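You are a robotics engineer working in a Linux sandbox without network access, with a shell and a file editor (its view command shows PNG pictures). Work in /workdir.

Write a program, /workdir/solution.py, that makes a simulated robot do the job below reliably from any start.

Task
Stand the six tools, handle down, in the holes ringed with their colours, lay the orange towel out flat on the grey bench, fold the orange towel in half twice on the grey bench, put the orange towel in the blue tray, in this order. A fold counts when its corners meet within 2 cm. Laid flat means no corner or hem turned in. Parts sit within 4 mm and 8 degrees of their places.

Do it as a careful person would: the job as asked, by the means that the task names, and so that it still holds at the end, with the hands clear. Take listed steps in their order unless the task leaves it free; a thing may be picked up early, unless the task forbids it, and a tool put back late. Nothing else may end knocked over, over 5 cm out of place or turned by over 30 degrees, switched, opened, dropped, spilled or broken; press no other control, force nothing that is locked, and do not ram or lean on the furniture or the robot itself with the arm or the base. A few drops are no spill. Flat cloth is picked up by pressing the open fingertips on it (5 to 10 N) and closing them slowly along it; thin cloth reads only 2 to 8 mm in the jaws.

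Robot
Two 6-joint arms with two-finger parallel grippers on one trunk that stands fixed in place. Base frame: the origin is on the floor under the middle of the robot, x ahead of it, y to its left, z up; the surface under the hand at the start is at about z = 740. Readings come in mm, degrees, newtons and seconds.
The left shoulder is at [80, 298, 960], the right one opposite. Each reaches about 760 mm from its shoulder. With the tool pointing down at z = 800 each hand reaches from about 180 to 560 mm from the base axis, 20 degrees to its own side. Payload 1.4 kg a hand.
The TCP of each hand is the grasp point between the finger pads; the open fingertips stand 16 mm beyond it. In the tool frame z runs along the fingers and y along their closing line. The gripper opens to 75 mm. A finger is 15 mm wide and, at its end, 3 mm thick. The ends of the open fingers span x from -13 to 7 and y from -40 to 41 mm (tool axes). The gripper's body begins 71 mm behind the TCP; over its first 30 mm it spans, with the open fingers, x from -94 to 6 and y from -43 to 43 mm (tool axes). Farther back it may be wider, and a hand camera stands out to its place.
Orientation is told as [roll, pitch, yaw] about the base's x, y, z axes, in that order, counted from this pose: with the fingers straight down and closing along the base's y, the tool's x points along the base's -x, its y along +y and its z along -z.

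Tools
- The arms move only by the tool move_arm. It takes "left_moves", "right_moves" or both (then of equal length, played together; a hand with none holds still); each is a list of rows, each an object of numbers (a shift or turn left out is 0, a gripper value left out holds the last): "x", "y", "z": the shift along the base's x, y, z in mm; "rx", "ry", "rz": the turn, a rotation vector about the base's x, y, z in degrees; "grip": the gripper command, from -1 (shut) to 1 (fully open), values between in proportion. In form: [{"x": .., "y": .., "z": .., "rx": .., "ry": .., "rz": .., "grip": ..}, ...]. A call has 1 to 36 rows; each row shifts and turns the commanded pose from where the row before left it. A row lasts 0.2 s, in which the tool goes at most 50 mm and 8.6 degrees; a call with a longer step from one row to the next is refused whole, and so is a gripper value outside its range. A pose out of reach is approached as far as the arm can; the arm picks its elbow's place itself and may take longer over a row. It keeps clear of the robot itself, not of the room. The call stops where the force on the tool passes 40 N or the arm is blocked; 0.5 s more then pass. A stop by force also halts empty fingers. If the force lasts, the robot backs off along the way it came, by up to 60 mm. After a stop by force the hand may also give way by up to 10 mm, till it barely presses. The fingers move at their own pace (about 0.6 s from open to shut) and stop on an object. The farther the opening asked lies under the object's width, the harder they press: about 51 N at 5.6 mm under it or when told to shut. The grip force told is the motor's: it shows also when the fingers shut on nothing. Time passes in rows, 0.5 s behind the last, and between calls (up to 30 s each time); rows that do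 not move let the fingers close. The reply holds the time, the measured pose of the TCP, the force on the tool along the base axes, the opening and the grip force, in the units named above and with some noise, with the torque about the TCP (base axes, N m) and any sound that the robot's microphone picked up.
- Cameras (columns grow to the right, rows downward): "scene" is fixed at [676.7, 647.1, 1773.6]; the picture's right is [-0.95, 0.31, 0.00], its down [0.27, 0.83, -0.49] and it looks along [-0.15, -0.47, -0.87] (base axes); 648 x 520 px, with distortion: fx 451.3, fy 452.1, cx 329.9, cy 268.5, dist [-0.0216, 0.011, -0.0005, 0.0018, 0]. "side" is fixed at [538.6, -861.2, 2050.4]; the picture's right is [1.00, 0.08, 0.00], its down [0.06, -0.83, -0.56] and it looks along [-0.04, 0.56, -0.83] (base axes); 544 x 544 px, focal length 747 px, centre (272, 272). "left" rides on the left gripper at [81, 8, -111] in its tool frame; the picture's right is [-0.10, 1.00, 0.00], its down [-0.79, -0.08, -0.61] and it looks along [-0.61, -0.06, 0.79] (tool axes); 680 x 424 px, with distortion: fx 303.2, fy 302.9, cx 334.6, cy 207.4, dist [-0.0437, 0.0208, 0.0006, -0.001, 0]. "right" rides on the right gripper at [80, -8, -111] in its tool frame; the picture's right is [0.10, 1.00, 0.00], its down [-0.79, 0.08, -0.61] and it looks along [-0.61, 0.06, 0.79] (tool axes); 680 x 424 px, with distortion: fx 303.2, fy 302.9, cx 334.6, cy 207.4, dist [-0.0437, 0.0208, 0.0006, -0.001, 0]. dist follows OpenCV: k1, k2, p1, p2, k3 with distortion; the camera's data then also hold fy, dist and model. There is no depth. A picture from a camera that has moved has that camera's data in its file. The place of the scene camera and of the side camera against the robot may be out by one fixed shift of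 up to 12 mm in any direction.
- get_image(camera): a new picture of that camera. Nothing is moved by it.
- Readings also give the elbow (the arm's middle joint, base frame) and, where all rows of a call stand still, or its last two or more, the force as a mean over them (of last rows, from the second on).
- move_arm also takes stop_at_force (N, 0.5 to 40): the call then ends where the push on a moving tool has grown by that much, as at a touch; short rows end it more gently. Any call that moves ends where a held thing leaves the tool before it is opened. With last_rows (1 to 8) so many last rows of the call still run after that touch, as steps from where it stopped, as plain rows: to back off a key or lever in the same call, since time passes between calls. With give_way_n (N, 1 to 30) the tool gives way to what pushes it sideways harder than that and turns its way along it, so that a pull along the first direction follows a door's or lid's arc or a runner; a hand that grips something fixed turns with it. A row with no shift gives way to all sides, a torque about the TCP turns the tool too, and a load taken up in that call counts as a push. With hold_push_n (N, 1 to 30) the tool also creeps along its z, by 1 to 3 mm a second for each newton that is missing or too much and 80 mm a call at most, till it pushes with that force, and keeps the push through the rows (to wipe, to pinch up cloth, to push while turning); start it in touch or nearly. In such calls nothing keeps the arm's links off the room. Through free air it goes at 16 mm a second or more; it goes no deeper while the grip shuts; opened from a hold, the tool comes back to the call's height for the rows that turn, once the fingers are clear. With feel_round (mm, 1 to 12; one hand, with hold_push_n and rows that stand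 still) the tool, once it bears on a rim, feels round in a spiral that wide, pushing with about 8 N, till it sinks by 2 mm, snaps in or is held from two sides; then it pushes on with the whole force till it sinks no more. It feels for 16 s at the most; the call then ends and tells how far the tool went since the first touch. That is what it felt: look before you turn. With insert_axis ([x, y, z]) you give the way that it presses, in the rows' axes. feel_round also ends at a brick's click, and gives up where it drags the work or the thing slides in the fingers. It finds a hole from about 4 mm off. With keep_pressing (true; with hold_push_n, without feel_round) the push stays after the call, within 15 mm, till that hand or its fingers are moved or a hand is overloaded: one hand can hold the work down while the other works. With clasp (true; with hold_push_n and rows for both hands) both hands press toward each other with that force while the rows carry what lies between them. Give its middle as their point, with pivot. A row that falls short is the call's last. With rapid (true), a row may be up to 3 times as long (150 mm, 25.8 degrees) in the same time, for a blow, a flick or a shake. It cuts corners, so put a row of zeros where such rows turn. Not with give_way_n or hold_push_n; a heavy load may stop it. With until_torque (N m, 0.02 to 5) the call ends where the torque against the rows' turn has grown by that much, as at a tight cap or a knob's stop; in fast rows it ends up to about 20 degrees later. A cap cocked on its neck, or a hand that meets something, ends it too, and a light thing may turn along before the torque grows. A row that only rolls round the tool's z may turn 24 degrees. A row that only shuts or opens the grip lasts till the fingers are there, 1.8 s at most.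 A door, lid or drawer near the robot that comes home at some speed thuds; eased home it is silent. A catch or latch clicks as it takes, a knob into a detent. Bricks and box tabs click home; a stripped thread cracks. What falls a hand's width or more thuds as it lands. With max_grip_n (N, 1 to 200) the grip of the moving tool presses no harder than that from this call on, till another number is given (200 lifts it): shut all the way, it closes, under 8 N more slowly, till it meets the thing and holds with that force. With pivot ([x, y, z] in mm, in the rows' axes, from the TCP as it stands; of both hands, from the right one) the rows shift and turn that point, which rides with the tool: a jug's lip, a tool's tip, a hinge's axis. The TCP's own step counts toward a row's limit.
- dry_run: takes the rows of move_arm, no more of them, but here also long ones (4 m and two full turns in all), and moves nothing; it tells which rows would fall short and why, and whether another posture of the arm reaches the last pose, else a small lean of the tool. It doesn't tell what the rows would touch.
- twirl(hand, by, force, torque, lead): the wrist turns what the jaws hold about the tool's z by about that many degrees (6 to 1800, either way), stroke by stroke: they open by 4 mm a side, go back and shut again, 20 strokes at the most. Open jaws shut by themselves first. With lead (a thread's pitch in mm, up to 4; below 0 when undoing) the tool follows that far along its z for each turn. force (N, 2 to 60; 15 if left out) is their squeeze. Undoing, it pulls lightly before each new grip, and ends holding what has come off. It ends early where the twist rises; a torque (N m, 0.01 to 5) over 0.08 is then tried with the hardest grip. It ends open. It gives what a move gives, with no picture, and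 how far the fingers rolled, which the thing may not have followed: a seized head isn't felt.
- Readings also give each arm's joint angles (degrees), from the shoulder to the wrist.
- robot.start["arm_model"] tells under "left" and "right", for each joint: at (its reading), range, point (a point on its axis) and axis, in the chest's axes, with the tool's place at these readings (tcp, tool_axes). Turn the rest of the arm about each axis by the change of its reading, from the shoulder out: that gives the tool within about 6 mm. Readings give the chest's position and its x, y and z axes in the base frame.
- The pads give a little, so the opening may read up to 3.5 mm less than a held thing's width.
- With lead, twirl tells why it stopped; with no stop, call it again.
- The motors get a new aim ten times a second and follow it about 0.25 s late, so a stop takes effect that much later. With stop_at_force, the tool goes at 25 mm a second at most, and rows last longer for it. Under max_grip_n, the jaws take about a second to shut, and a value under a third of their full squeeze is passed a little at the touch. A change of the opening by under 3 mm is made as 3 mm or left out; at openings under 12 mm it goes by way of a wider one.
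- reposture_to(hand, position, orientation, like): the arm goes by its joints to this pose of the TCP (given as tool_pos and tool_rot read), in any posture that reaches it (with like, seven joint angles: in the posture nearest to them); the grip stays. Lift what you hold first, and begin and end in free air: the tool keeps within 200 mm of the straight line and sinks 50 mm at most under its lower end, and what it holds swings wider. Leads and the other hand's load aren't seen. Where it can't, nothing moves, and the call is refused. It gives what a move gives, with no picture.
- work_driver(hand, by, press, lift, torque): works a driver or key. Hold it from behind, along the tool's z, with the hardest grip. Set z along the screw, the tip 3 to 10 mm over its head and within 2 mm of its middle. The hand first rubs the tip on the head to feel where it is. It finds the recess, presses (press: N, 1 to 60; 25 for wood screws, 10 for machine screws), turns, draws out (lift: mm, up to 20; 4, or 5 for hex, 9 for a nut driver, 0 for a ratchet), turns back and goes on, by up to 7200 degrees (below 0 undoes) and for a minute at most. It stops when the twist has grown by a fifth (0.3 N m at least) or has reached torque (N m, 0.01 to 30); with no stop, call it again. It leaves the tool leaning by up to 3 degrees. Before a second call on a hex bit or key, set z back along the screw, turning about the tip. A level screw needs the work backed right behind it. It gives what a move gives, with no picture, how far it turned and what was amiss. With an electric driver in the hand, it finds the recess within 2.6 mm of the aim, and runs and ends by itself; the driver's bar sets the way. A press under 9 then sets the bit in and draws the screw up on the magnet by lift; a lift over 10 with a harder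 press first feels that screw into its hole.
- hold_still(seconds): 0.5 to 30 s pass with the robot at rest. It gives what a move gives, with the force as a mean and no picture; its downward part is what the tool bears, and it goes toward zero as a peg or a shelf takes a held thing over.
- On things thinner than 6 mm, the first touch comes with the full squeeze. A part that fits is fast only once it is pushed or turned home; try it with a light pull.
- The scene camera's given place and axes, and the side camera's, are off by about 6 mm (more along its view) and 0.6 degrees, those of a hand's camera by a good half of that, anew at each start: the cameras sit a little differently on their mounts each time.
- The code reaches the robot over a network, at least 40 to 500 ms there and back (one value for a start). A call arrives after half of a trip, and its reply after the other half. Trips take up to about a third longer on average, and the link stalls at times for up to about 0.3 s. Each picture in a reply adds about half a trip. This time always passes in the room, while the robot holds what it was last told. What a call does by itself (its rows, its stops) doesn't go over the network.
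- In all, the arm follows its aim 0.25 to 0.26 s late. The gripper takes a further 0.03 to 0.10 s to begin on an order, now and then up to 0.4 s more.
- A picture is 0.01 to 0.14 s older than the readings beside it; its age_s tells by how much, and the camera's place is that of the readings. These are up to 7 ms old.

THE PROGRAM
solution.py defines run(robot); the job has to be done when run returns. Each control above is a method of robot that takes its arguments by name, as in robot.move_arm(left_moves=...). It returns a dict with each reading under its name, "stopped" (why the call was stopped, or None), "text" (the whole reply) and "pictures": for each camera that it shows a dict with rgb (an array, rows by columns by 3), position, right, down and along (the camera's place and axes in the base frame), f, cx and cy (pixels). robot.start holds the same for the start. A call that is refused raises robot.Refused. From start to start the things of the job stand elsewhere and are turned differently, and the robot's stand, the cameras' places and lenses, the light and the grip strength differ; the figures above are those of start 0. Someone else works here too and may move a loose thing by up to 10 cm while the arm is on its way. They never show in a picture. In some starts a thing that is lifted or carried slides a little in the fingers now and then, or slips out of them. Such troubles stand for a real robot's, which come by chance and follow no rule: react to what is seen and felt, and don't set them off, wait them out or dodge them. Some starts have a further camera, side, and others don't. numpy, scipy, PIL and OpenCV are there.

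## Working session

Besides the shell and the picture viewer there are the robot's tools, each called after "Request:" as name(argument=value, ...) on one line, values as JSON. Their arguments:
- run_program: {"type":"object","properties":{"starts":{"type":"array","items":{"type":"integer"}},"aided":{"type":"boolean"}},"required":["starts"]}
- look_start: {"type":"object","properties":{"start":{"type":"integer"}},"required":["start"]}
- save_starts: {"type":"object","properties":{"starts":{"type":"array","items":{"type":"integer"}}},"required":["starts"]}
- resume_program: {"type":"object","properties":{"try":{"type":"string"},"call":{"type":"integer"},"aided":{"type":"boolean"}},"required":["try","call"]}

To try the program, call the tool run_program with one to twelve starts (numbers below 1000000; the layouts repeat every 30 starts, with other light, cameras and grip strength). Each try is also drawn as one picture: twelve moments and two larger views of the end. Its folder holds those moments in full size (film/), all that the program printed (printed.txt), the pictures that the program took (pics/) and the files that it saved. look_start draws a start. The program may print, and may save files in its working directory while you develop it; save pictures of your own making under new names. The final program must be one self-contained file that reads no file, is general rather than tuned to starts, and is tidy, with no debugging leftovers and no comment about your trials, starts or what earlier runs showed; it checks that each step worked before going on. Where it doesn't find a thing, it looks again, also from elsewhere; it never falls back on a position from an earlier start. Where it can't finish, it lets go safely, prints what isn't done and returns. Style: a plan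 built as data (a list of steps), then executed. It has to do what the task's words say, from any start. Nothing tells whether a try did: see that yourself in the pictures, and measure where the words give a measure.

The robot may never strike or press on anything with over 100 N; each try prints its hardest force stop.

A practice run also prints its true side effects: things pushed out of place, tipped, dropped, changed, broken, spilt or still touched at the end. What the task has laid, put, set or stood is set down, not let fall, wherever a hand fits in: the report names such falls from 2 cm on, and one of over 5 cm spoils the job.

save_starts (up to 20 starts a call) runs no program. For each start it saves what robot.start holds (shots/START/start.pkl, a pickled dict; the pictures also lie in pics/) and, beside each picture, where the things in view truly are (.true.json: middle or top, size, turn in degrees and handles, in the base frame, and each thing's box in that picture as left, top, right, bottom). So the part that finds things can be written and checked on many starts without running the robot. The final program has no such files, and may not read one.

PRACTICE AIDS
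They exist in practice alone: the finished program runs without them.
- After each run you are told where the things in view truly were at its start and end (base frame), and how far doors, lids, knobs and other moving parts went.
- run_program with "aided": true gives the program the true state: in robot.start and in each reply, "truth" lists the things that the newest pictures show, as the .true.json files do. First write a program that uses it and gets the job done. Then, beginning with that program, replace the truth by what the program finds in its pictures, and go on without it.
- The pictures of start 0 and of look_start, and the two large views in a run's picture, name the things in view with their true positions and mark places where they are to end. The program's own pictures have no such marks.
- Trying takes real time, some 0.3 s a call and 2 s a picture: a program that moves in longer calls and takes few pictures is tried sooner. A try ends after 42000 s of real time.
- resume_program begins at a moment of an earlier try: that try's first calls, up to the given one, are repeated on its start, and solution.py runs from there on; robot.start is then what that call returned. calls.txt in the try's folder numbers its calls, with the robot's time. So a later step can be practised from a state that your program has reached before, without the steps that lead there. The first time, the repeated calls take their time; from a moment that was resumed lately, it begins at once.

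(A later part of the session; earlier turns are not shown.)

```bash
cd /workdir; cat dev/src/70_cloth.py dev/src/72_tray.py dev/src/74_flatten.py
```

```text
# ---------------------------------------------------------------- handling cloth

# A tip is pinched along its middle line, with the outer finger on the bench beside it.
TIP_OPENING, TIP_DEPTH = 60.0, 47.0
SLIDE_REACH = 612.0


def pinch(rig, grips, opening, force=4.0):
    """Presses the open fingertips on the cloth, closes them slowly along it, and tells whether they hold some.

    grips gives each arm's poses in touch with the bench, as it begins to close and as it ends."""
    poses = {arm: pose for arm, (pose, _) in grips.items()}
    rig.move({arm: [raised(pose, 24)] for arm, pose in poses.items()}, speed=110, openings=dict.fromkeys(grips, opening), rest=2)
    rig.settle({arm: raised(pose, 24) for arm, pose in poses.items()}, 1.6, 16 * UP, (1, 1, 0.3), tries=3)
    rig.move({arm: [raised(pose, 3)] for arm, pose in poses.items()}, speed=45, rest=1)
    LOG('  low', *[x for arm, pose in poses.items() for x in (tips_of(arm.pose) - tips_of(pose), arm.force)])
    for _ in range(3):
        widths = np.append(np.linspace(min(max(arm.width for arm in grips), opening), 13, 9), 0)
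        aims = {}
        for arm, grip in grips.items():
            track = [arm.joints_for(raised(pose_between(*grip, 1 - w / opening), 1)) for w in np.append(widths[0], widths)]
            aims[arm] = [a + arm.lean_for(q, -(force + 0.3 * (k % 2)) * UP) for k, (a, q) in enumerate(zip(arm.aims(track), track))]
        if rig.play(aims, dict.fromkeys(grips, [None, None, *widths[1:]]), rest=3):
            break
    LOG('  shut', *[x for arm, (_, pose) in grips.items() for x in (tips_of(arm.pose) - tips_of(pose), arm.force, arm.width)], CORNERS())
    return all(map(holds_cloth, grips))


def slide(scene, strokes, force=1.5):
    """Presses the shut fingertips lightly on the cloth and slides them; strokes lists each hand's points, with the axes that it should have there."""
    rig, stages = scene.rig, []
    poses = {arm: tips_at(*strokes[arm][0]) if arm in strokes else arm.pose for arm in rig.arms.values()}
    for places in zip(*strokes.values()):
        poses = free_poses(scene, dict(zip(strokes, places)), poses)
        stages.append({arm: poses[arm] for arm in strokes})
    LOG('   stages', {arm.name[0]: ' '.join('%d/%d/%d/%d' % (yaw_of(p[1]), np.degrees(np.arccos(np.clip(-p[1][2, 2], -1, 1))), arm.slack(p), scene.room(arm, p, 0, s.get(rig.other(arm)))) for s in stages for p in [s[arm]]) for arm in strokes})
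    first, last = stages[0], stages[-1]
    travel(scene, {arm: raised(pose, 32) for arm, pose in first.items()}, dict.fromkeys(first, 0), rest=2)
    rig.settle({arm: raised(pose, 24) for arm, pose in first.items()}, 3.0, 16 * UP, (1, 1, 0.3), tries=2)
    rig.move({arm: [raised(pose, -2)] for arm, pose in first.items()}, speed=45, rest=3, push=-force * UP)
    LOG('  pressed', force, *[x for arm, pose in first.items() for x in (arm.name[0], tips_of(arm.pose) - tips_of(pose), arm.force)], CORNERS())
    offsets = {arm: tips_of(arm.pose) - tips_of(pose) for arm, pose in first.items()}
    leads = dict.fromkeys(first, np.zeros(3))
    for stage in stages[1:] + [last] * 5:
        rig.move({arm: [(p + offsets[arm] + leads[arm], R)] for arm, (p, R) in stage.items()}, speed=45, rest=2, push=-force * UP)
        misses = {arm: at_height(tips_of(pose) + offsets[arm] - tips_of(arm.pose), 0) for arm, pose in stage.items()}
        LOG('  slid', *[x for arm in stage for x in (arm.name[0], 'miss', tips_of(stage[arm]) + offsets[arm] - tips_of(arm.pose), arm.force)], CORNERS())
        if stage is last:
            misses = {arm: miss for arm, miss in misses.items() if miss @ unit(strokes[arm][-1][0] - strokes[arm][-2][0]) > 3}
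        if not misses:
            break
        leads.update({arm: leads[arm] + miss * min(1.2 if stage is last else 0.7, 9 / length(miss)) for arm, miss in misses.items()})
    rig.move({arm: [raised(arm.pose, 45)] for arm in first}, speed=80, rest=0)


def check_holding(arms):
    for arm in arms:
        if not holds_cloth(arm):
            raise Failure('the towel is not in the %s hand' % arm.name)


def carry_cloth(scene, ways, speed=130.0, rest=1):
    done = carry(scene, ways, speed, rest)
    check_holding(ways)
    if not done:
        raise Failure('the arms were stopped: %s' % scene.rig.stopped)


def draw(scene, ways, speed=130.0, rest=1):
    """Takes held tips through points, each given against the workplace with the heading in which the cloth runs from the hand."""
    origin = at_height(scene.workplace, BENCH)
    carry_cloth(scene, {arm: [(origin + point, rz(inward) @ scene.holds[arm]) for point, inward in way] for arm, way in ways.items()}, speed, rest)


def let_go(scene, ways, opening):
    """Opens the hands while they take their first step, and moves them on; ways lists each hand's shifts from where it is."""
    rig = scene.rig
    poses = {arm: arm.pose for arm in ways}
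    rig.move({arm: [shifted(poses[arm], way[0])] for arm, way in ways.items()}, speed=60, openings=dict.fromkeys(ways, opening), rest=3)
    carry(scene, {arm: [(tips_of(poses[arm]) + shift, poses[arm][1]) for shift in way[1:]] for arm, way in ways.items()}, speed=90, rest=0)


def tip_pose(scene, arm, tip):
    """The cost and pose for pinching a tip, best with the hand's front toward its own side of the cloth."""
    point = tip.point + (TIP_DEPTH - TIP_OPENING / 2) * along(tip.inward) + floor_under(scene, tip.point) * UP
    options = [(abs(wrap(swerve, 180)) + 30 * (swerve > 90) + 0.4 * abs(lean), tips_at(point, hand_axes(tip.inward + 90 * arm.side + swerve, lean)))
               for swerve in (*range(-50, 51, 10), *range(130, 231, 10)) for lean in (0, 8, 16, 22, 28, 33, 38, 43, -8, -16)]
    return cheapest(scene, arm, options, TIP_OPENING, scene.rig.other(arm).pose, (0, 70))


def floor_under(scene, point):
    """The height above the bench of what lies under a point."""
    on_board = (abs(scene.board.to_local(point)[:2]) < BOARD_HALF).all()
    return BOARD_TOP if on_board else TRAY_FLOOR * (abs(scene.tray.to_local(point)[:2]) < TRAY_HALF).all()


def reach_tip(scene, arm, tip):
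    cost, pose = tip_pose(scene, arm, tip)
    if cost > 160:
        raise Failure('the %s hand cannot get at the towel' % arm.name)
    return pose


def sight_tip(scene, arm, tip):
    """Takes the open hand over a tip, and returns the tip as the hand sees it from there."""
    for _ in range(3):
        travel(scene, {arm: raised(reach_tip(scene, arm, tip), 70)}, {arm: TIP_OPENING}, rest=4)
        if tip.flaw == SHAPELESS:
            break
        view = look(scene, arm.name)
        DUMP('tip', [view])
        footprint, sought = towel_footprint([view]), tip
        tip = footprint.tip_near(sought.point, 35) or footprint.end_toward(sought.inward + 180, sought.point)
        LOG('  tip', arm.name, *sought, 'seen', *tip, CORNERS())
        if length(tip.point - sought.point) < 40:
            break
    return tip


def take_tip(scene, arm, tip):
    """Pinches a tip, harder if the first pinch misses, and lifts it a little; tells whether it was a clean corner."""
    for force in (2.5 if tip.flaw == SHAPELESS else 4.0, 8.0):
        tip = sight_tip(scene, arm, tip)
        pose = reach_tip(scene, arm, tip)
        if length(turn_of(pose[1] @ arm.pose[1].T)) > 25:
            travel(scene, {arm: raised(pose, 70)}, rest=0)
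        if pinch(scene.rig, {arm: (pose, shifted(pose, 8 * along(tip.inward)))}, TIP_OPENING, force):
            carry(scene, {arm: [(tips_of(pose) + 45 * UP + 20 * along(tip.inward), pose[1])]})
            if holds_cloth(arm):
                break
        LOG('TROUBLE missed', CORNERS())
    check_holding([arm])
    scene.holds[arm] = hand_axes(90 * arm.side + wrap(yaw_of(pose[1]) - tip.inward + 90, 180))
    return tip.flaw < 0.3 and arm.width < 5.6


def put_down(scene, arms):
    """Lets go of the cloth that these hands hold; if it is lifted, it is first lowered onto the free bench or, failing that, where it is."""
    rig, arms = scene.rig, [arm for arm in arms if holds_cloth(arm)]
    if not arms:
        return
    both = all(map(holds_cloth, rig.arms.values()))
    ways = {}
    for arm in arms:
        tips = tips_of(arm.pose)
        place = at_height(scene.workplace + [np.clip(tips[0] - scene.workplace[0], 40 if both else 150, 260), 135 * arm.side * both], BENCH + 30)
        ways[arm] = [(at_height(place, max(tips[2], BENCH + 90)), arm.pose[1]), (place, hand_axes(yaw_of(arm.pose[1])))]
    try:
        if max(tips_of(arm.pose)[2] for arm in arms) > BENCH + 35:
            if not both:
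                travel(scene, {rig.other(arms[0]): rest_pose(rig.other(arms[0]))}, rest=0)
            carry(scene, ways, speed=110)
        let_go(scene, dict.fromkeys(arms, [8 * UP, 110 * UP]), 45)
    except Failure as failure:
        LOG('TROUBLE put down', failure)
        drops = {arm: next((drop for drop in range(5, 500, 5) if scene.room(arm, raised(arm.pose, -drop), 45) < 20), 5) - 5 for arm in arms}
        rig.move({arm: [raised(arm.pose, -drop)] for arm, drop in drops.items()}, speed=80)
        rig.grip(arms, [45] * 3)


# ---------------------------------------------------------------- making room between the board and the tray

WALL_OPENING = 40.0


def find_tray(scene, views):
    """Finds the tray in the views or, failing that, from several places of the right hand."""
    for xy in ((450, -320), (330, -300), (560, -330), (450, -150), (450, -480), None):
        if fit_tray(scene, views):
            return
        views = [look(scene, 'right')] if xy and look_at(scene.rig, scene.rig.right, at_height(xy, BENCH), 430) else []
    raise Failure('the tray is not in view')


def wall_grip(scene, goal, towel):
    """The hand's pose, in the tray's frame, that takes a wall clear of the towel and can take it to the goal."""
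    tray, arm, options = scene.tray, scene.rig.right, []
    for normal, (out, half) in zip((0, 90, 180, 270), (TRAY_HALF, TRAY_HALF[::-1]) * 2):
        for s in np.arange(-120, 121, 20):
            point = (out - TRAY_WALL / 2) * along(normal) + s * along(normal + 90)
            near_towel = (length(towel.cells - tray.to_base(point)[:2]) < 45).any()
            options += [(0.15 * abs(s) + 0.6 * abs(lean) + 15 * (normal % 180 == 0) + 100 * near_towel, tips_at(point + 13 * UP, hand_axes(normal + yaw, lean)))
                        for yaw in (-90, 90) for lean in (0, 10, 20, 30, -10) if abs(s) < half - 25]
    for _, grip in sorted(options, key=lambda option: option[0]):
        poses = [raised(chain(frame, grip), lift) for frame in (tray.pose, goal) for lift in (0, 70)]
        if all(arm.slack(pose) > SLACK_WANTED for pose in poses) and all(scene.room(arm, pose, WALL_OPENING, but=tray) > 12 for pose in poses):
            return grip
    raise Failure('the hand cannot get at the tray')


def shift_tray(scene, goal, towel):
    """Slides the tray by its wall to the goal."""
    rig, arm, before = scene.rig, scene.rig.right, scene.tray.pose
    grip = wall_grip(scene, goal, towel)
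    travel(scene, {arm: raised(scene.tray.placed(grip), 70)}, {arm: WALL_OPENING}, rest=4)
    view = look(scene, 'right')
    DUMP('wall', [view])
    if not fit_tray(scene, [view]) or length(scene.tray.pose[0] - before[0]) > 20:
        raise Failure('the tray has moved')
    tray = scene.tray
    rig.move({arm: [raised(tray.placed(grip), 30)]}, speed=90, rest=2)
    rig.settle({arm: raised(tray.placed(grip), 30)}, 2.5, tries=2)
    rig.move({arm: [tray.placed(grip)]}, speed=50, rest=2)
    rig.grip([arm], [26, 13, 0], rest=2)
    LOG('  wall', arm.width, grip[0], goal[0], arm.force)
    if 0.8 < arm.width < 9:
        held = chain(undo(arm.pose), tray.pose)
        rig.move({arm: [raised(chain(goal, undo(held)), 2)]}, speed=60, rest=3)
        moved = chain(arm.pose, held)
        scene.tray = Tray(level_pose(moved[0], heading(moved[1][:, 0])))
        scene.tray_moved += np.append(moved[0][:2] - tray.pose[0][:2], wrap(scene.tray.yaw - tray.yaw))
    let_go(scene, {arm: [2 * UP, 70 * UP]}, 30)


def plan_workplace(scene):
    """Chooses where the towel is to lie; returns where the tray has to go for that, or None."""
    board, tray = scene.board.to_base(board_outline()), scene.tray
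    left, right = min(board[:, 1].min(), scene.stand.to_base(box_corners((STAND_X - 27, -110, 0), (STAND_X + 27, 110, 0)))[:, 1].min()), tray.corners[:, 1].max()
    half = TOWEL_WIDTH / 2
    y = min(left - half - 28, max(right + half + 62, 0))
    scene.workplace = np.array([np.clip(min(board[:, 0].min(), tray.corners[:, 0].min()) + 8, 245, 272), y])
    LOG('workplace', scene.workplace, left, right)
    if right > y - half - 45:
        return level_pose((tray.pose[0][0], min(y - half - 62 - TRAY_HALF[1], tray.pose[0][1])), 0)
    return None


def make_room(scene):
    """Sees to it that the towel has room to lie flat; returns fresh views of the bench."""
    rig = scene.rig
    for _ in range(4):
        views = overview(scene, [rig.left, rig.right])
        DUMP('over', views)
        find_tray(scene, views[1:3])
        goal = plan_workplace(scene)
        if goal is None:
            return views
        try:
            shift_tray(scene, goal, towel_footprint(views))
        except Failure as failure:
            LOG('TROUBLE', failure)
    raise Failure('the tray leaves no room for the towel')


def return_tray(scene):
    """Puts the tray back if it had to make much room."""
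    rig = scene.rig
    for _ in range(4):
        if length(scene.tray_moved[:2]) < 20 and abs(scene.tray_moved[2]) < 10:
            return
        views = overview(scene, [rig.right])
        find_tray(scene, views[:2])
        try:
            shift_tray(scene, level_pose(scene.tray.pose[0][:2] - scene.tray_moved[:2], scene.tray.yaw - scene.tray_moved[2]), towel_footprint(views, BENCH + 15))
        except Failure as failure:
            LOG('TROUBLE', failure)
    raise Failure('the tray is not back in its place')


# ---------------------------------------------------------------- laying the towel flat
# Hung by one corner, the towel shows the opposite one; held by both and trailed, it shows the other two.
# Held by a hem and trailed, it lays the opposite hem out clean. Places are given against the workplace.

EDGE_INSET = TIP_DEPTH / np.sqrt(2)
# Throws: how far out and how high the hands are, row by row. They swing the hanging towel out and drop it, so that its end cannot tuck under.
THROW_END = (168, 490), (202, 497), (278, 500), (320, 500), (318, 495), (280, 460), (247, 396), (220, 325), (197, 290)
THROW_FLAPS = (330, 290), (283, 275), (243, 252), (208, 220), (173, 187), (138, 155), (100, 120)
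THROW_NEAR = (298, 422), (290, 431), (216, 427), (138, 434), (135, 435), (188, 371), (209, 297), (216, 236), (222, 213)
THROW_FAR = (180, 420), (235, 426), (320, 432), (375, 430), (375, 420), (345, 385), (310, 315), (275, 245), (230, 195), (195, 170)
HEM_SPAN = 250.0  # between hands that hold a short hem taut by its corners


def find_towel(scene, views):
    """The towel's footprint in the views or, failing that, as the hands see it from other places."""
    for xy in ((450, -250), (600, -50), (450, 250), (300, 60), (450, -480), None):
        footprint = towel_footprint(views)
        if footprint.box() is not None:
            return footprint
        if xy:
            arm = scene.rig.left if xy[1] > 0 else scene.rig.right
            withdraw(scene.rig)
            views = [look(scene, arm.name)] if look_at(scene.rig, arm, at_height(xy, BENCH), 430) else []
    raise Failure('it is nowhere to be seen')


def pick_up(scene, footprint):
    """Takes the towel by a tip or, if it lies folded or tips have not served, by its upper layer; returns the hand that has it."""
    rig, middle = scene.rig, at_height(footprint.cells.mean(0), BENCH)
    ends = [footprint.end_toward(a) for a in range(0, 360, 45)] + footprint.tips()
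    within = [Tip(end.point + 50 * along(end.inward), end.inward, SHAPELESS) for end in ends]
    scene.pickups += 1
    layered = scene.pickups % 4 == 0 or footprint.is_packet()
    for tips in [ends] * (not layered) + [within, [Tip(middle, a, SHAPELESS) for a in range(0, 360, 90)]]:
        options = [(tip_pose(scene, arm, tip)[0] + 400 * tip.flaw - 0.6 * length(tip.point - middle) + 60 * (arm is rig.left)
                    + layered * 0.5 * (tip.point - middle) @ along(135), arm, tip) for tip in tips for arm in (rig.right, rig.left)]
        _, arm, tip = min(options, key=lambda option: option[0])
        try:
            take_tip(scene, arm, tip)
            return arm
        except Failure as failure:
            LOG('TROUBLE', failure, CORNERS())
            put_down(scene, [arm])
            travel(scene, {arm: rest_pose(arm)})
    raise Failure('neither hand gets hold of the towel')


def throw(scene, ways, rows):
    """Plays a throw; ways turns its rows into the hands' ways."""
    draw(scene, ways(rows[:1]), speed=110, rest=6)
    LOG('  hang', *[arm.width for arm in scene.rig.arms.values()], CORNERS())
    t = _STATE['t']
    draw(scene, ways(rows[1:]), speed=None)
    LOG('  thrown', _STATE['t'] - t, len(rows), *[tips_of(arm.pose) - at_height(scene.workplace, BENCH) for arm in ways(rows)], CORNERS())


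def side_by_side(scene, y, gap, inward, rows):
    """Both hands' ways through these distances and heights; the cloth runs from the right hand in the inward heading, and mirrored from the left."""
    return {arm: [((x, y + arm.side * gap / 2, height), -inward * arm.side) for x, height in rows] for arm in scene.rig.arms.values()}


def stretch(scene):
    """Lifts the towel with both hands and draws them apart until it is taut; returns how far apart they are then."""
    def span():
        return length(tips_of(scene.rig.left.pose) - tips_of(scene.rig.right.pose))

    draw(scene, side_by_side(scene, -25, np.clip(span(), 215, 380), 90, [(200, 200), (270, 300)]), rest=0)
    for gap in (285, 380, 470):
        if gap > span() + 30:
            draw(scene, side_by_side(scene, -25, gap, 90, [(270, 300)]), speed=70, rest=2)
            LOG('  stretch', gap, span(), *[x for arm in scene.rig.arms.values() for x in (arm.width, arm.force)], CORNERS())
            if span() < gap - 18:
                break
    return span()


def trail(scene, arm):
    """Lets the towel hang from one hand and trails it on the bench; returns its end or, if that hung short, its cleanest tip."""
    other, inward = scene.rig.other(arm), -40 * arm.side

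    def ways(rows):
        return {arm: [(np.array([25, 170 * arm.side, height]) + out * along(inward), inward) for out, height in rows]}

    travel(scene, {other: rest_pose(other)}, rest=0)
    draw(scene, ways([(230, 250), (THROW_END[0][0], 440)]), speed=150, rest=0)
    throw(scene, ways, THROW_END)
    draw(scene, ways([(0, 190)]))
    views = overview(scene, [other])
    DUMP('trail', views)
    footprint, hand = towel_footprint(views), at_height(tips_of(arm.pose), BENCH)
    tips = [footprint.end_toward(inward)]
    LOG('  trail', tips_of(arm.pose), *tips[0], length(tips[0].point - hand), CORNERS())
    if length(tips[0].point - hand) < 300:
        tips += [tip for tip in footprint.tips() if length(tip.point - hand) > 130 and tip_pose(scene, other, tip)[0] < 120]
    return min(tips, key=lambda tip: 700 * tip.flaw - length(tip.point - hand))


def take_diagonal(scene, footprint):
    """Takes the towel by a tip, and then by its end, hand over hand, until they hold opposite corners; returns how far apart these are."""
    arm = pick_up(scene, footprint)
    for _ in range(4):
        other = scene.rig.other(arm)
        take_tip(scene, other, trail(scene, arm))
        span = stretch(scene)
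        if span > 385:
            return span
        let_go(scene, {arm: [np.array([0, -10 * arm.side, 0]), np.array([0, 50 * arm.side, 50])]}, 50)
        arm = other
    raise Failure('the towel does not hang out')


def trade_corner(scene, span):
    """Trails the towel by its diagonal; the hand that is farther from the free corner then takes that one, which puts a short hem between the hands."""
    rig, middle = scene.rig, at_height((scene.workplace[0] + 240, 0), BENCH)
    throw(scene, partial(side_by_side, scene, -25, span - 8, 90), THROW_FLAPS)
    draw(scene, side_by_side(scene, -scene.workplace[1], span - 15, 90, [(25, 75)]), speed=110, rest=3)
    views = [look(scene, name) for name in [*SIDES, *rig.fixed]]
    DUMP('tips', views)
    footprint = towel_footprint(views)
    tips = [tip for tip in footprint.tips() if length(tip.point - middle) < 170] + [footprint.end_toward(0, middle)]
    tip = min(tips, key=lambda tip: 400 * tip.flaw - tip.point[0])
    arm = max(rig.arms.values(), key=lambda arm: length(tips_of(arm.pose) - tip.point))
    LOG('  flaps', arm.name, [(t.point[:2].astype(int).tolist(), round(float(t.flaw), 2)) for t in tips], CORNERS())
    put_down(scene, [arm])
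    take_tip(scene, arm, tip)


def near_hem(scene, footprint):
    """The left and the right tip of a short hem that lies toward the robot and in reach, or None."""
    rig, found = scene.rig, []
    tips = [tip for tip in footprint.tips() if tip.flaw < 0.4] + [footprint.end_toward(a) for a in (135, -135)]
    for left in tips:
        for right in tips:
            span, run = length(left.point - right.point), heading(right.point - left.point)
            angles = wrap(np.array([left.inward - run, run + 180 - right.inward]))
            if 235 < span < 325 and abs(wrap(run + 90)) < 40 and abs(angles - 45).max() < 40:
                cost = max(tip_pose(scene, rig.left, left)[0], tip_pose(scene, rig.right, right)[0])
                LOG('  hem', left.point, right.point, span, angles, left.flaw, right.flaw, cost, footprint.area)
                found += [(left.flaw + right.flaw + (abs(span - 292) + abs(angles - 45).sum()) / 100, left, right)] * bool(cost < 150)
    return min(found, key=lambda hem: hem[0])[1:] if found and footprint.area > 0.55 * TOWEL_LENGTH * TOWEL_WIDTH else None


def lay_near(scene, inward):
    """Throws the towel toward the robot by the held hem, so that the other hem lies clean and near."""
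    ways = partial(side_by_side, scene, -25, HEM_SPAN, inward)
    draw(scene, ways([(230, 200), (THROW_NEAR[0][0], 380)]), rest=0)
    throw(scene, ways, THROW_NEAR)
    draw(scene, ways([(335, 190), (335, 35)]))
    LOG('  AWAY', 2, scene.workplace, CORNERS())
    let_go(scene, dict.fromkeys(scene.rig.arms.values(), [8 * UP, 110 * UP]), 50)


def lay_far(scene):
    """Throws the towel out by the held hem, and draws it flat toward the robot."""
    ways = partial(side_by_side, scene, -4, HEM_SPAN, 20)
    draw(scene, ways([(171, 200), (THROW_FAR[0][0], 380)]), rest=0)
    throw(scene, ways, THROW_FAR)
    draw(scene, side_by_side(scene, -4, HEM_SPAN, 45, [(EDGE_INSET + 55, 45), (EDGE_INSET, 10)]), speed=90, rest=2)
    LOG('  TOWARD', 3, scene.workplace, CORNERS())
    let_go(scene, {arm: [np.array([-3, 3 * arm.side, 6]), np.array([-12, 12 * arm.side, 70])] for arm in scene.rig.arms.values()}, 40)


def smooth(scene):
    """Strokes that end of the spread towel outward which is farther from where it should lie."""
    rig, corners = scene.rig, scene.towel
    shifts = rectangle(scene.workplace + [TOWEL_LENGTH / 2 - 2, 0], 0, (TOWEL_LENGTH / 2 + 8, TOWEL_WIDTH / 2 + 2)) - corners
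    shifts[:, 0] = [min(shifts[0, 0], -3), min(shifts[1, 0], -3), max(shifts[2, 0], 3), max(shifts[3, 0], 3)]
    strokes = {}
    for arm, k in zip((rig.left, rig.right), max(([0, 1], [3, 2]), key=lambda end: length(shifts[end]).max())):
        inward, across = unit(corners[3 - k] - corners[k]), unit(corners[k ^ 1] - corners[k])
        points, shift = corners[k] + 35 * across + np.outer(np.arange(40, 200, 5), inward), shifts[k] * min(1, 65 / length(shifts[k]))
        point = points[(length(points + shift - arm_base(arm.side)[:2]) < SLIDE_REACH).argmax()]
        ends = [at_height(p, BENCH + LAYER) for p in (point, point + shift)]
        R = free_pose(scene, arm, max(ends, key=lambda p: length(p - arm_base(arm.side))), hand_axes(heading(ends[0] - arm_base(arm.side)) - 35 * arm.side), 0)[1]
        strokes[arm] = [(p, R) for p in ends]
    LOG('  SMOOTH', 'near' if k == 1 else 'far', *[x[0][:2] for s in strokes.values() for x in s], CORNERS())
    slide(scene, strokes)


def lies_flat(scene, views):
    """Whether the towel lies flat, and on the workplace."""
    return lies_as(FLAT, scene, views) and length(scene.towel[:2].mean(0) - scene.workplace) < 35 and abs(frame_yaw(scene.towel)) < 6


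def lay_flat(scene):
    """Spreads the towel out on the workplace, whatever state it is in.

    A spread towel is smoothed and a near hem is thrown out; if that does not do, the towel is turned end for end, and at last taken up anew."""
    arms, hems, strokes = list(scene.rig.arms.values()), 0, 0
    for _ in range(30):
        views = make_room(scene)
        if lies_flat(scene, views):
            return
        LOG('UNFLAT', REPORT())
        if _STATE['t'] > VAR.get('until', 1e9): break
        footprint = find_towel(scene, views)
        strokes = strokes + 1 if strokes < 4 and lies_as(SPREAD, scene, views) and length(scene.towel[:2].mean(0) - scene.workplace) < 90 else 0
        try:
            if strokes:
                smooth(scene)
                continue
            hem = near_hem(scene, footprint) if hems < 7 else None
            hems = hems + 1 if hem else 0
            if not hem:
                trade_corner(scene, take_diagonal(scene, footprint))
                lay_near(scene, 160)
            elif all([take_tip(scene, arm, tip) for arm, tip in zip(arms, hem)]) and hems % 4:
                lay_far(scene)
            else:
                lay_near(scene, 20)
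        except TROUBLES as failure:
            print('Taking the towel up again: %s.' % failure)
            LOG('TROUBLE', failure, CORNERS(), '' if isinstance(failure, Failure) else traceback.format_exc())
            put_down(scene, arms)
    raise Failure('it does not come to lie flat')
```

```bash
cd /workdir; cat dev/src/76_fold.py
```

```text
# ---------------------------------------------------------------- folding the towel
# A state of the towel: its height at the near, right, far and left side, the bounds of its length (along x) and width,
# how far a corner may be missing, the area that creases may cover, and the corners at which folded corners have to meet.

State = namedtuple('State', 'heights least most lack creases meeting')
SPREAD = State((LAYER,) * 4, (345, 270), (430, 315), 20, np.inf, ())
FLAT = State((LAYER,) * 4, (398, 285), (430, 312), 14, 400, ())
HALVED = State((16, 12, 12, 12), (188, 275), (225, 328), 24, np.inf, (2, 3))
TURNED = State((12, 12, 12, 16), (275, 188), (328, 225), 24, np.inf, (1, 2))
QUARTERED = State((24, 22, 22, 26), (132, 178), (172, 230), 34, np.inf, (2,))
CORNERS_MEET = 20.0

HEM_INSET = 21.0
HOVER = 60.0  # the height from which a hand looks at its corner
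# A fold: the state before it; how far the hands lean and roll for the pinch, how deep and hard they take the hem and how far they go along with it;
# how high they draw the hem, the length that is laid over, how far they roll to lay it down and how far they may part;
# and where each hand ends, ahead and to the left of the place on the far hem that matches its grip.
Fold = namedtuple('Fold', 'state lean opening depth force follow lift radius roll stretch ends release')
# The first fold lays its upper layer a little to the left, which the thickness of the second takes back.
FIRST_FOLD = Fold(FLAT, 8.0, 54.0, 42.0, 4.0, 0.0, 250.0, 168.0, 0.0, 25.0, {'left': (-38, 15, 0), 'right': (-45, 10, 0)}, ((12, 6), (52, 8), (58, 80)))
SECOND_FOLD = Fold(TURNED, 21.0, 62.0, 53.0, 8.0, 28.0, 116.0, 111.0, 15.0, 8.0, {'left': (-37, -3, 0), 'right': (-38, -5, 0)}, ((22, 0), (26, 14), (62, 14), (66, 80)))
OWN_CORNERS = {'left': (0, 3), 'right': (1, 2)}  # the near and the far one


def corner_gap(view, corner, outward, floor, top):
    """How far the corner of the uppermost layer lies back from the corner of the whole stack; layers end where the shading steps."""
    plan = Plan(corner[:2] - 110, corner[:2] + 110, 1.0)
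    shading = cv2.GaussianBlur(plan.lay(view, np.log(view.rgb[..., 0].astype(np.float32) + 10), top), (0, 0), 1.0)
    even, ends = length(np.dstack(np.gradient(shading))) < 0.02, []
    for z, mask in ((top, even), ((floor + top) / 2, True)):
        mask = mask & (plan.lay(view, view.towel.astype(np.float32), z) > 0.5) & (length(plan.xy - corner[:2]) < 110)
        cells = plan.xy[largest_patch(cv2.morphologyEx(mask.astype(np.uint8), cv2.MORPH_OPEN, disc(4)) > 0)]
        if len(cells) < 1000:
            return np.inf
        out = cells @ along(outward)[:2]
        ends.append(cells[out > out.max() - 2].mean(0))
    step_width = 4.0
    return length(np.maximum(abs((ends[1] - ends[0]) @ rz(outward - 45)[:2, :2]) - step_width, 0))


def lies_as(state, scene, views):
    """Whether the towel lies as a full, smooth rectangle of this state's size; notes its corners."""
    footprint = towel_footprint(views, BENCH + np.mean(state.heights) / 2)
    box = footprint.box()
    if box is None:
        return False
    scene.towel, seen, share = fit_towel(views, box, state.heights, 0.08)
    sizes = sizes_of(scene.towel).reshape(2, 2)[:, ::-1]
    lack, creased = footprint.lack_at(scene.towel), footprint.creased_within(scene.towel, 0)
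    LOG('  slab', scene.towel.astype(int).tolist(), sizes.ravel().round(), share, 'lack', lack, 'creased', creased, CORNERS())
    return (sizes > state.least).all() and (sizes < state.most).all() and share > 0.68 and lack.max() < state.lack and creased < state.creases


def lies_folded(state, scene, views):
    """Whether the towel lies in this state, with its corners meeting."""
    if not lies_as(state, scene, views):
        return False
    seen_by = {view.name: view for view in views}
    gaps = [corner_gap(seen_by['left' if k in OWN_CORNERS['left'] else 'right'], scene.towel[k], frame_yaw(scene.towel) + 135 + 90 * k, BENCH, BENCH + state.heights[2])
            for k in state.meeting]
    LOG('  GAPS', np.array(gaps), STACK())
    return max(gaps) < CORNERS_MEET


def sight_corner(view, state, corners, k):
    """One of the towel's corners, refitted to the rims close by it."""
    uv = rim_of(view, view.towel, view.tray)
    close = length(view.on_level(uv, BENCH + LAYER)[:, :2] - corners[k]) < 80
    fitted, seen, share = fit_slab([(view, uv[close])], corners, state.heights, 1.0)
    LOG('  corner', view.name, k, fitted[k], fitted[k] - corners[k], seen, share)
    return at_height(fitted[k] if min(seen[k], seen[k - 1]) > 20 else corners[k], BENCH)


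def sight_towel(scene, arm, state, k):
    """One of the towel's corners and the heading of its sides, as the hand above that corner sees them."""
    view = look(scene, arm.name)
    DUMP('hover', [view])
    corners, seen, share = fit_towel([view], scene.towel, state.heights, 0.15)
    LOG('  sight', arm.name, (corners - scene.towel).round().tolist(), seen, share)
    if share < 0.55 or min(seen[k], seen[k - 1]) < 30 or length(corners - scene.towel).min() > 22:
        raise Failure('the towel has moved')
    return sight_corner(view, state, corners, k), frame_yaw(corners)


def check_grips(scene, grips, opening):
    for arm, pose in grips.items():
        if arm.slack(pose) < 0 or scene.room(arm, pose, opening) < 3:
            raise Failure('the %s hand cannot get at the towel' % arm.name)


def hem_axes(fold, arm, ahead, roll=0.0):
    return turn(roll * along(ahead + 90)) @ hand_axes(ahead - 90 * arm.side, fold.lean)


def take_hem(scene, fold):
    """Pinches the near hem by its corners; returns the heading across it, and how far from its side of the towel each hand has it."""
    arms, ahead = scene.rig.arms.values(), heading(scene.towel[1] - scene.towel[0]) + 90

    def grips_at(corners):
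        grips = {arm: tips_at(corner + rz(ahead) @ [fold.depth - fold.opening / 2, -arm.side * HEM_INSET, 0], hem_axes(fold, arm, ahead, -3)) for arm, corner in corners.items()}
        check_grips(scene, grips, fold.opening)
        return grips

    grips = grips_at({arm: at_height(scene.towel[OWN_CORNERS[arm.name][0]], BENCH) for arm in arms})
    travel(scene, {arm: raised(grip, HOVER) for arm, grip in grips.items()}, dict.fromkeys(arms, fold.opening), rest=4)
    corners = {arm: sight_towel(scene, arm, fold.state, OWN_CORNERS[arm.name][0])[0] for arm in arms}
    if fold.state is FLAT: ORDER()
    pinch(scene.rig, {arm: (pose, shifted(pose, fold.follow * along(ahead))) for arm, pose in grips_at(corners).items()}, fold.opening, fold.force)
    check_holding(arms)
    LOG('  held', *[x for arm in arms for x in ((tips_of(arm.pose) - corners[arm]) @ rz(ahead), arm.width)], STACK())
    return ahead, {arm: (tips_of(arm.pose) - corners[arm]) @ along(ahead + 90) for arm in arms}


def sight_hem(scene, fold, arm, middle, ahead):
    """The last strip of what lies on the bench ahead of the hands, as this hand sees it; None if its hem does not lie clean."""
    view = look(scene, arm.name)
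    DUMP('apex', [view])
    footprint, width = towel_footprint([view]), sizes_of(scene.towel)[2]
    forth, across = ((footprint.cells - middle[:2]) @ rz(ahead)[:2, :2]).T
    if (abs(across) < width / 2).sum() < 500:
        return None
    strip = rectangle(middle + (np.percentile(forth[abs(across) < width / 2], 99) - 45) * along(ahead), ahead, (45, width / 2))
    corners, seen, share = fit_towel([view], strip, fold.state.heights, 0.12)
    lack = footprint.lack_at(corners[2:])
    LOG('  apex', arm.name, arm.width, corners[2:].round().tolist(), (corners - strip)[2:].round().tolist(), seen, share, 'lack', lack, CORNERS())
    return corners if seen[2] > 60 and lack.max() < 6 + fold.state.lack else None


def fold_over(scene, fold):
    """Lifts the near hem, which draws the far one into reach, and lays it onto that one, each hand by the sight of its own corner."""
    rig, arms = scene.rig, scene.rig.arms.values()
    ahead, insets = take_hem(scene, fold)
    held = {arm: at_height(tips_of(arm.pose), BENCH) for arm in arms}
    middle, gap = sum(held.values()) / 2, length(held[rig.left] - held[rig.right])

    def carry_hem(points, way, speed):
        carry_cloth(scene, {arm: [(point + s * along(ahead) + z * UP, hem_axes(fold, arm, ahead, roll)) for s, z, roll in way] for arm, point in points.items()}, speed, rest=4)

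    def ends_for(corners):
        ends = {arm: corner + rz(ahead) @ fold.ends[arm.name] + insets[arm] * along(ahead + 90) for arm, corner in corners.items()}
        ends[rig.left] -= max(length(ends[rig.left] - ends[rig.right]) - gap - fold.stretch, 0) * along(ahead + 90)
        return ends

    back = np.clip(scene.workplace[0] + 12 - middle[0], -70, 10)
    carry_hem({arm: point + 3 * arm.side * along(ahead + 90) for arm, point in held.items()}, [(0, 60, 0), (back, fold.lift, 0), (back, fold.radius, 0)], 110)
    strips = [strip for arm in arms for strip in [sight_hem(scene, fold, arm, middle, ahead)] if strip is not None]
    if not strips:
        raise Failure('the far hem does not lie clean')
    strip = np.mean(strips, 0)
    ahead = heading(strip[3] - strip[2]) - 90
    carry_hem(ends_for({arm: at_height(strip[OWN_CORNERS[arm.name][1]], BENCH) for arm in arms}), [(-0.84 * fold.radius, 1.02 * fold.radius, 0), (-45, HOVER, fold.roll)], 90)
    views = [look(scene, arm.name) for arm in arms]
    DUMP('near', views)
    ends = ends_for({arm: sight_corner(view, fold.state, strip, OWN_CORNERS[arm.name][1]) for arm, view in zip(arms, views)})
    carry_hem(ends, [(0, 10 + fold.state.heights[2], fold.roll)], 60)
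    LOG('  before', *[x for arm in ends for x in (tips_of(arm.pose) - ends[arm], arm.width)], STACK())
    rig.settle({arm: tips_at(end + (10 + fold.state.heights[2]) * UP, arm.pose[1]) for arm, end in ends.items()}, 2.0, 16 * UP, (1, 1, 0.3), tries=3)
    LOG('  down', *[x for arm in ends for x in (ends[arm][:2], (tips_of(arm.pose) - ends[arm]), arm.width)], 'gap', gap, length(ends[rig.left] - ends[rig.right]), STACK())
    let_go(scene, dict.fromkeys(arms, [s * along(ahead) + z * UP for s, z in fold.release]), 50)


def lies_halved(scene, views):
    return lies_as(TURNED, scene, views) or lies_folded(HALVED, scene, views)


def turning_left(scene):
    """The turn and the shift that bring the halved towel lengthwise onto the workplace."""
    corners, sizes = scene.towel, sizes_of(scene.towel)
    angle = wrap(-frame_yaw(corners) + 90 * (sizes[0] > sizes[1]) + 45, 180) - 45
    return angle, scene.workplace + [TOWEL_WIDTH / 2 + 12, 0] - corners.mean(0)


def lies_turned(scene, views):
    if not lies_as(TURNED, scene, views):
        return False
    angle, shift = turning_left(scene)
    return abs(angle) < 10 and -30 < shift[0] < 20 and abs(shift[1]) < 30


def turn_towel(scene):
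    """Slides the halved towel round by two fingertips until it lies lengthwise."""
    angle, shift = turning_left(scene)
    middle, radius = at_height(scene.towel.mean(0), BENCH + 2 * LAYER), 120.0
    start, angle = 33 - angle, 1.05 * angle
    LOG('  TURN', angle, shift, start, STACK())
    slide(scene, {arm: [(middle + s * at_height(shift, 0) + arm.side * (radius + s * abs(angle) / 30) * along(start + s * angle), hand_axes(start + s * angle - 85))
                        for s in np.linspace(0, 1, 2 + int(abs(angle) / 18))] for arm in scene.rig.arms.values()})


# ---------------------------------------------------------------- putting the towel in the tray
# The folded towel is carried by the corner at which its own four corners lie, so that these cannot part.

PACKET_OPENING, PACKET_DEPTH, HANG_HEIGHT = 64.0, 48.0, 272.0
# The way by which it is laid down: the distance from where the hand ends, the height, and the hand's roll.
LANDING = (190, HANG_HEIGHT, 12), (180, 200, 12), (120, 150, 12), (50, 80, 15), (10, 35, 20), (0, 14, 20)


def packet_axes(inward, roll):
    """The right hand's axes across the folded towel's corner, rolled so that the outer finger stands lower."""
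    return turn(-roll * along(inward + 90)) @ hand_axes(inward - 90, 6)


def take_packet(scene):
    """Pinches the folded towel by its open corner, with the outer finger on the bench, and lifts it until it hangs."""
    rig, arm = scene.rig, scene.rig.right

    def grip_at(corner, yaw):
        inward = yaw + 135
        point = corner + rz(inward) @ [PACKET_DEPTH - PACKET_OPENING / 2, 6, 0]
        grip = tips_at(point + PACKET_OPENING / 2 * np.sin(np.radians(14)) * UP, packet_axes(inward, 14)), tips_at(point + 27 * along(inward), packet_axes(inward, 30))
        check_grips(scene, {arm: raised(grip[0], 4)}, PACKET_OPENING)
        return grip

    travel(scene, {arm: raised(grip_at(at_height(scene.towel[2], BENCH), frame_yaw(scene.towel))[0], 80), rig.left: rest_pose(rig.left)}, {arm: PACKET_OPENING}, rest=4)
    corner, yaw = sight_towel(scene, arm, QUARTERED, 2)
    pinch(rig, {arm: grip_at(corner, yaw)}, PACKET_OPENING, 9.0)
    check_holding([arm])
    tips, inward = tips_of(arm.pose), yaw + 135
    LOG('  HELD', arm.width, (tips - corner) @ rz(inward), ((STACK() - tips) @ rz(inward)).round().tolist())
    carry_cloth(scene, {arm: [(tips + s * along(inward) + z * UP, packet_axes(inward, 12)) for s, z in ((10, 60), (60, 150), (110, HANG_HEIGHT))]}, speed=100, rest=2)
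    LOG('  HUNG', arm.width, ((STACK() - tips_of(arm.pose)) @ rz(inward)).round().tolist())


def lay_packet(scene, frame, way, rest):
    """Takes the hanging towel along a part of the way by which it comes to lie lengthwise about the origin of a frame."""
    arm, end, inward = scene.rig.right, frame[0] + frame[1] @ [-76, -49, TRAY_FLOOR], heading(frame[1][:, 0]) + 45
    carry_cloth(scene, {arm: [(end + s * along(inward) + z * UP, packet_axes(inward, roll)) for s, z, roll in way]}, speed=100, rest=rest)
    LOG('  IN', arm.width, (tips_of(arm.pose) - end) @ rz(inward), ((STACK() - end) @ rz(inward)).round().tolist())
    return inward


def put_in_tray(scene):
    """Lays the folded towel into the tray, which is looked at anew while the towel hangs over it."""
    rig = scene.rig
    take_packet(scene)
    lay_packet(scene, scene.tray.pose, LANDING[:1], 4)
    views = [look(scene, name) for name in ['right', *rig.fixed]]
    DUMP('lifted', views)
    fit_tray(scene, views)
    inward = lay_packet(scene, scene.tray.pose, LANDING, 2)
    let_go(scene, {rig.right: [s * along(inward) + z * UP for s, z in ((-10, 10), (-50, 22), (-56, 90))]}, 50)


def lies_in_tray(scene, views):
    """Whether the towel lies within the tray's walls and has kept its shape, as seen from above."""
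    find_tray(scene, views[1:3])
    look_at(scene.rig, scene.rig.right, scene.tray.pose[0], 400)
    views = [look(scene, 'right')]
    DUMP('intray', views)
    fit_tray(scene, views)
    footprint = towel_footprint(views, BENCH + 22)
    box = footprint.box()
    if box is None:
        return False
    beyond, sizes = np.percentile(outside_sides(scene.tray.corners, footprint.cells).max(1), 99.5), np.sort(sizes_of(box)[:2])
    LOG('  in tray', footprint.area, sizes, footprint.area / sizes.prod(), beyond, scene.tray.to_local(at_height(box.mean(0), BENCH)), frame_yaw(box) - scene.tray.yaw, scene.tray.pose[0], scene.tray.yaw, CORNERS())
    LOG('  TRAY GAP', corner_gap(views[0], box[1], frame_yaw(box) - 135, BENCH + TRAY_FLOOR, BENCH + 32), STACK())
    return beyond < 2 and (sizes > QUARTERED.least).all() and (sizes < np.add(QUARTERED.most, 12)).all() and footprint.area > 0.78 * sizes.prod()
```

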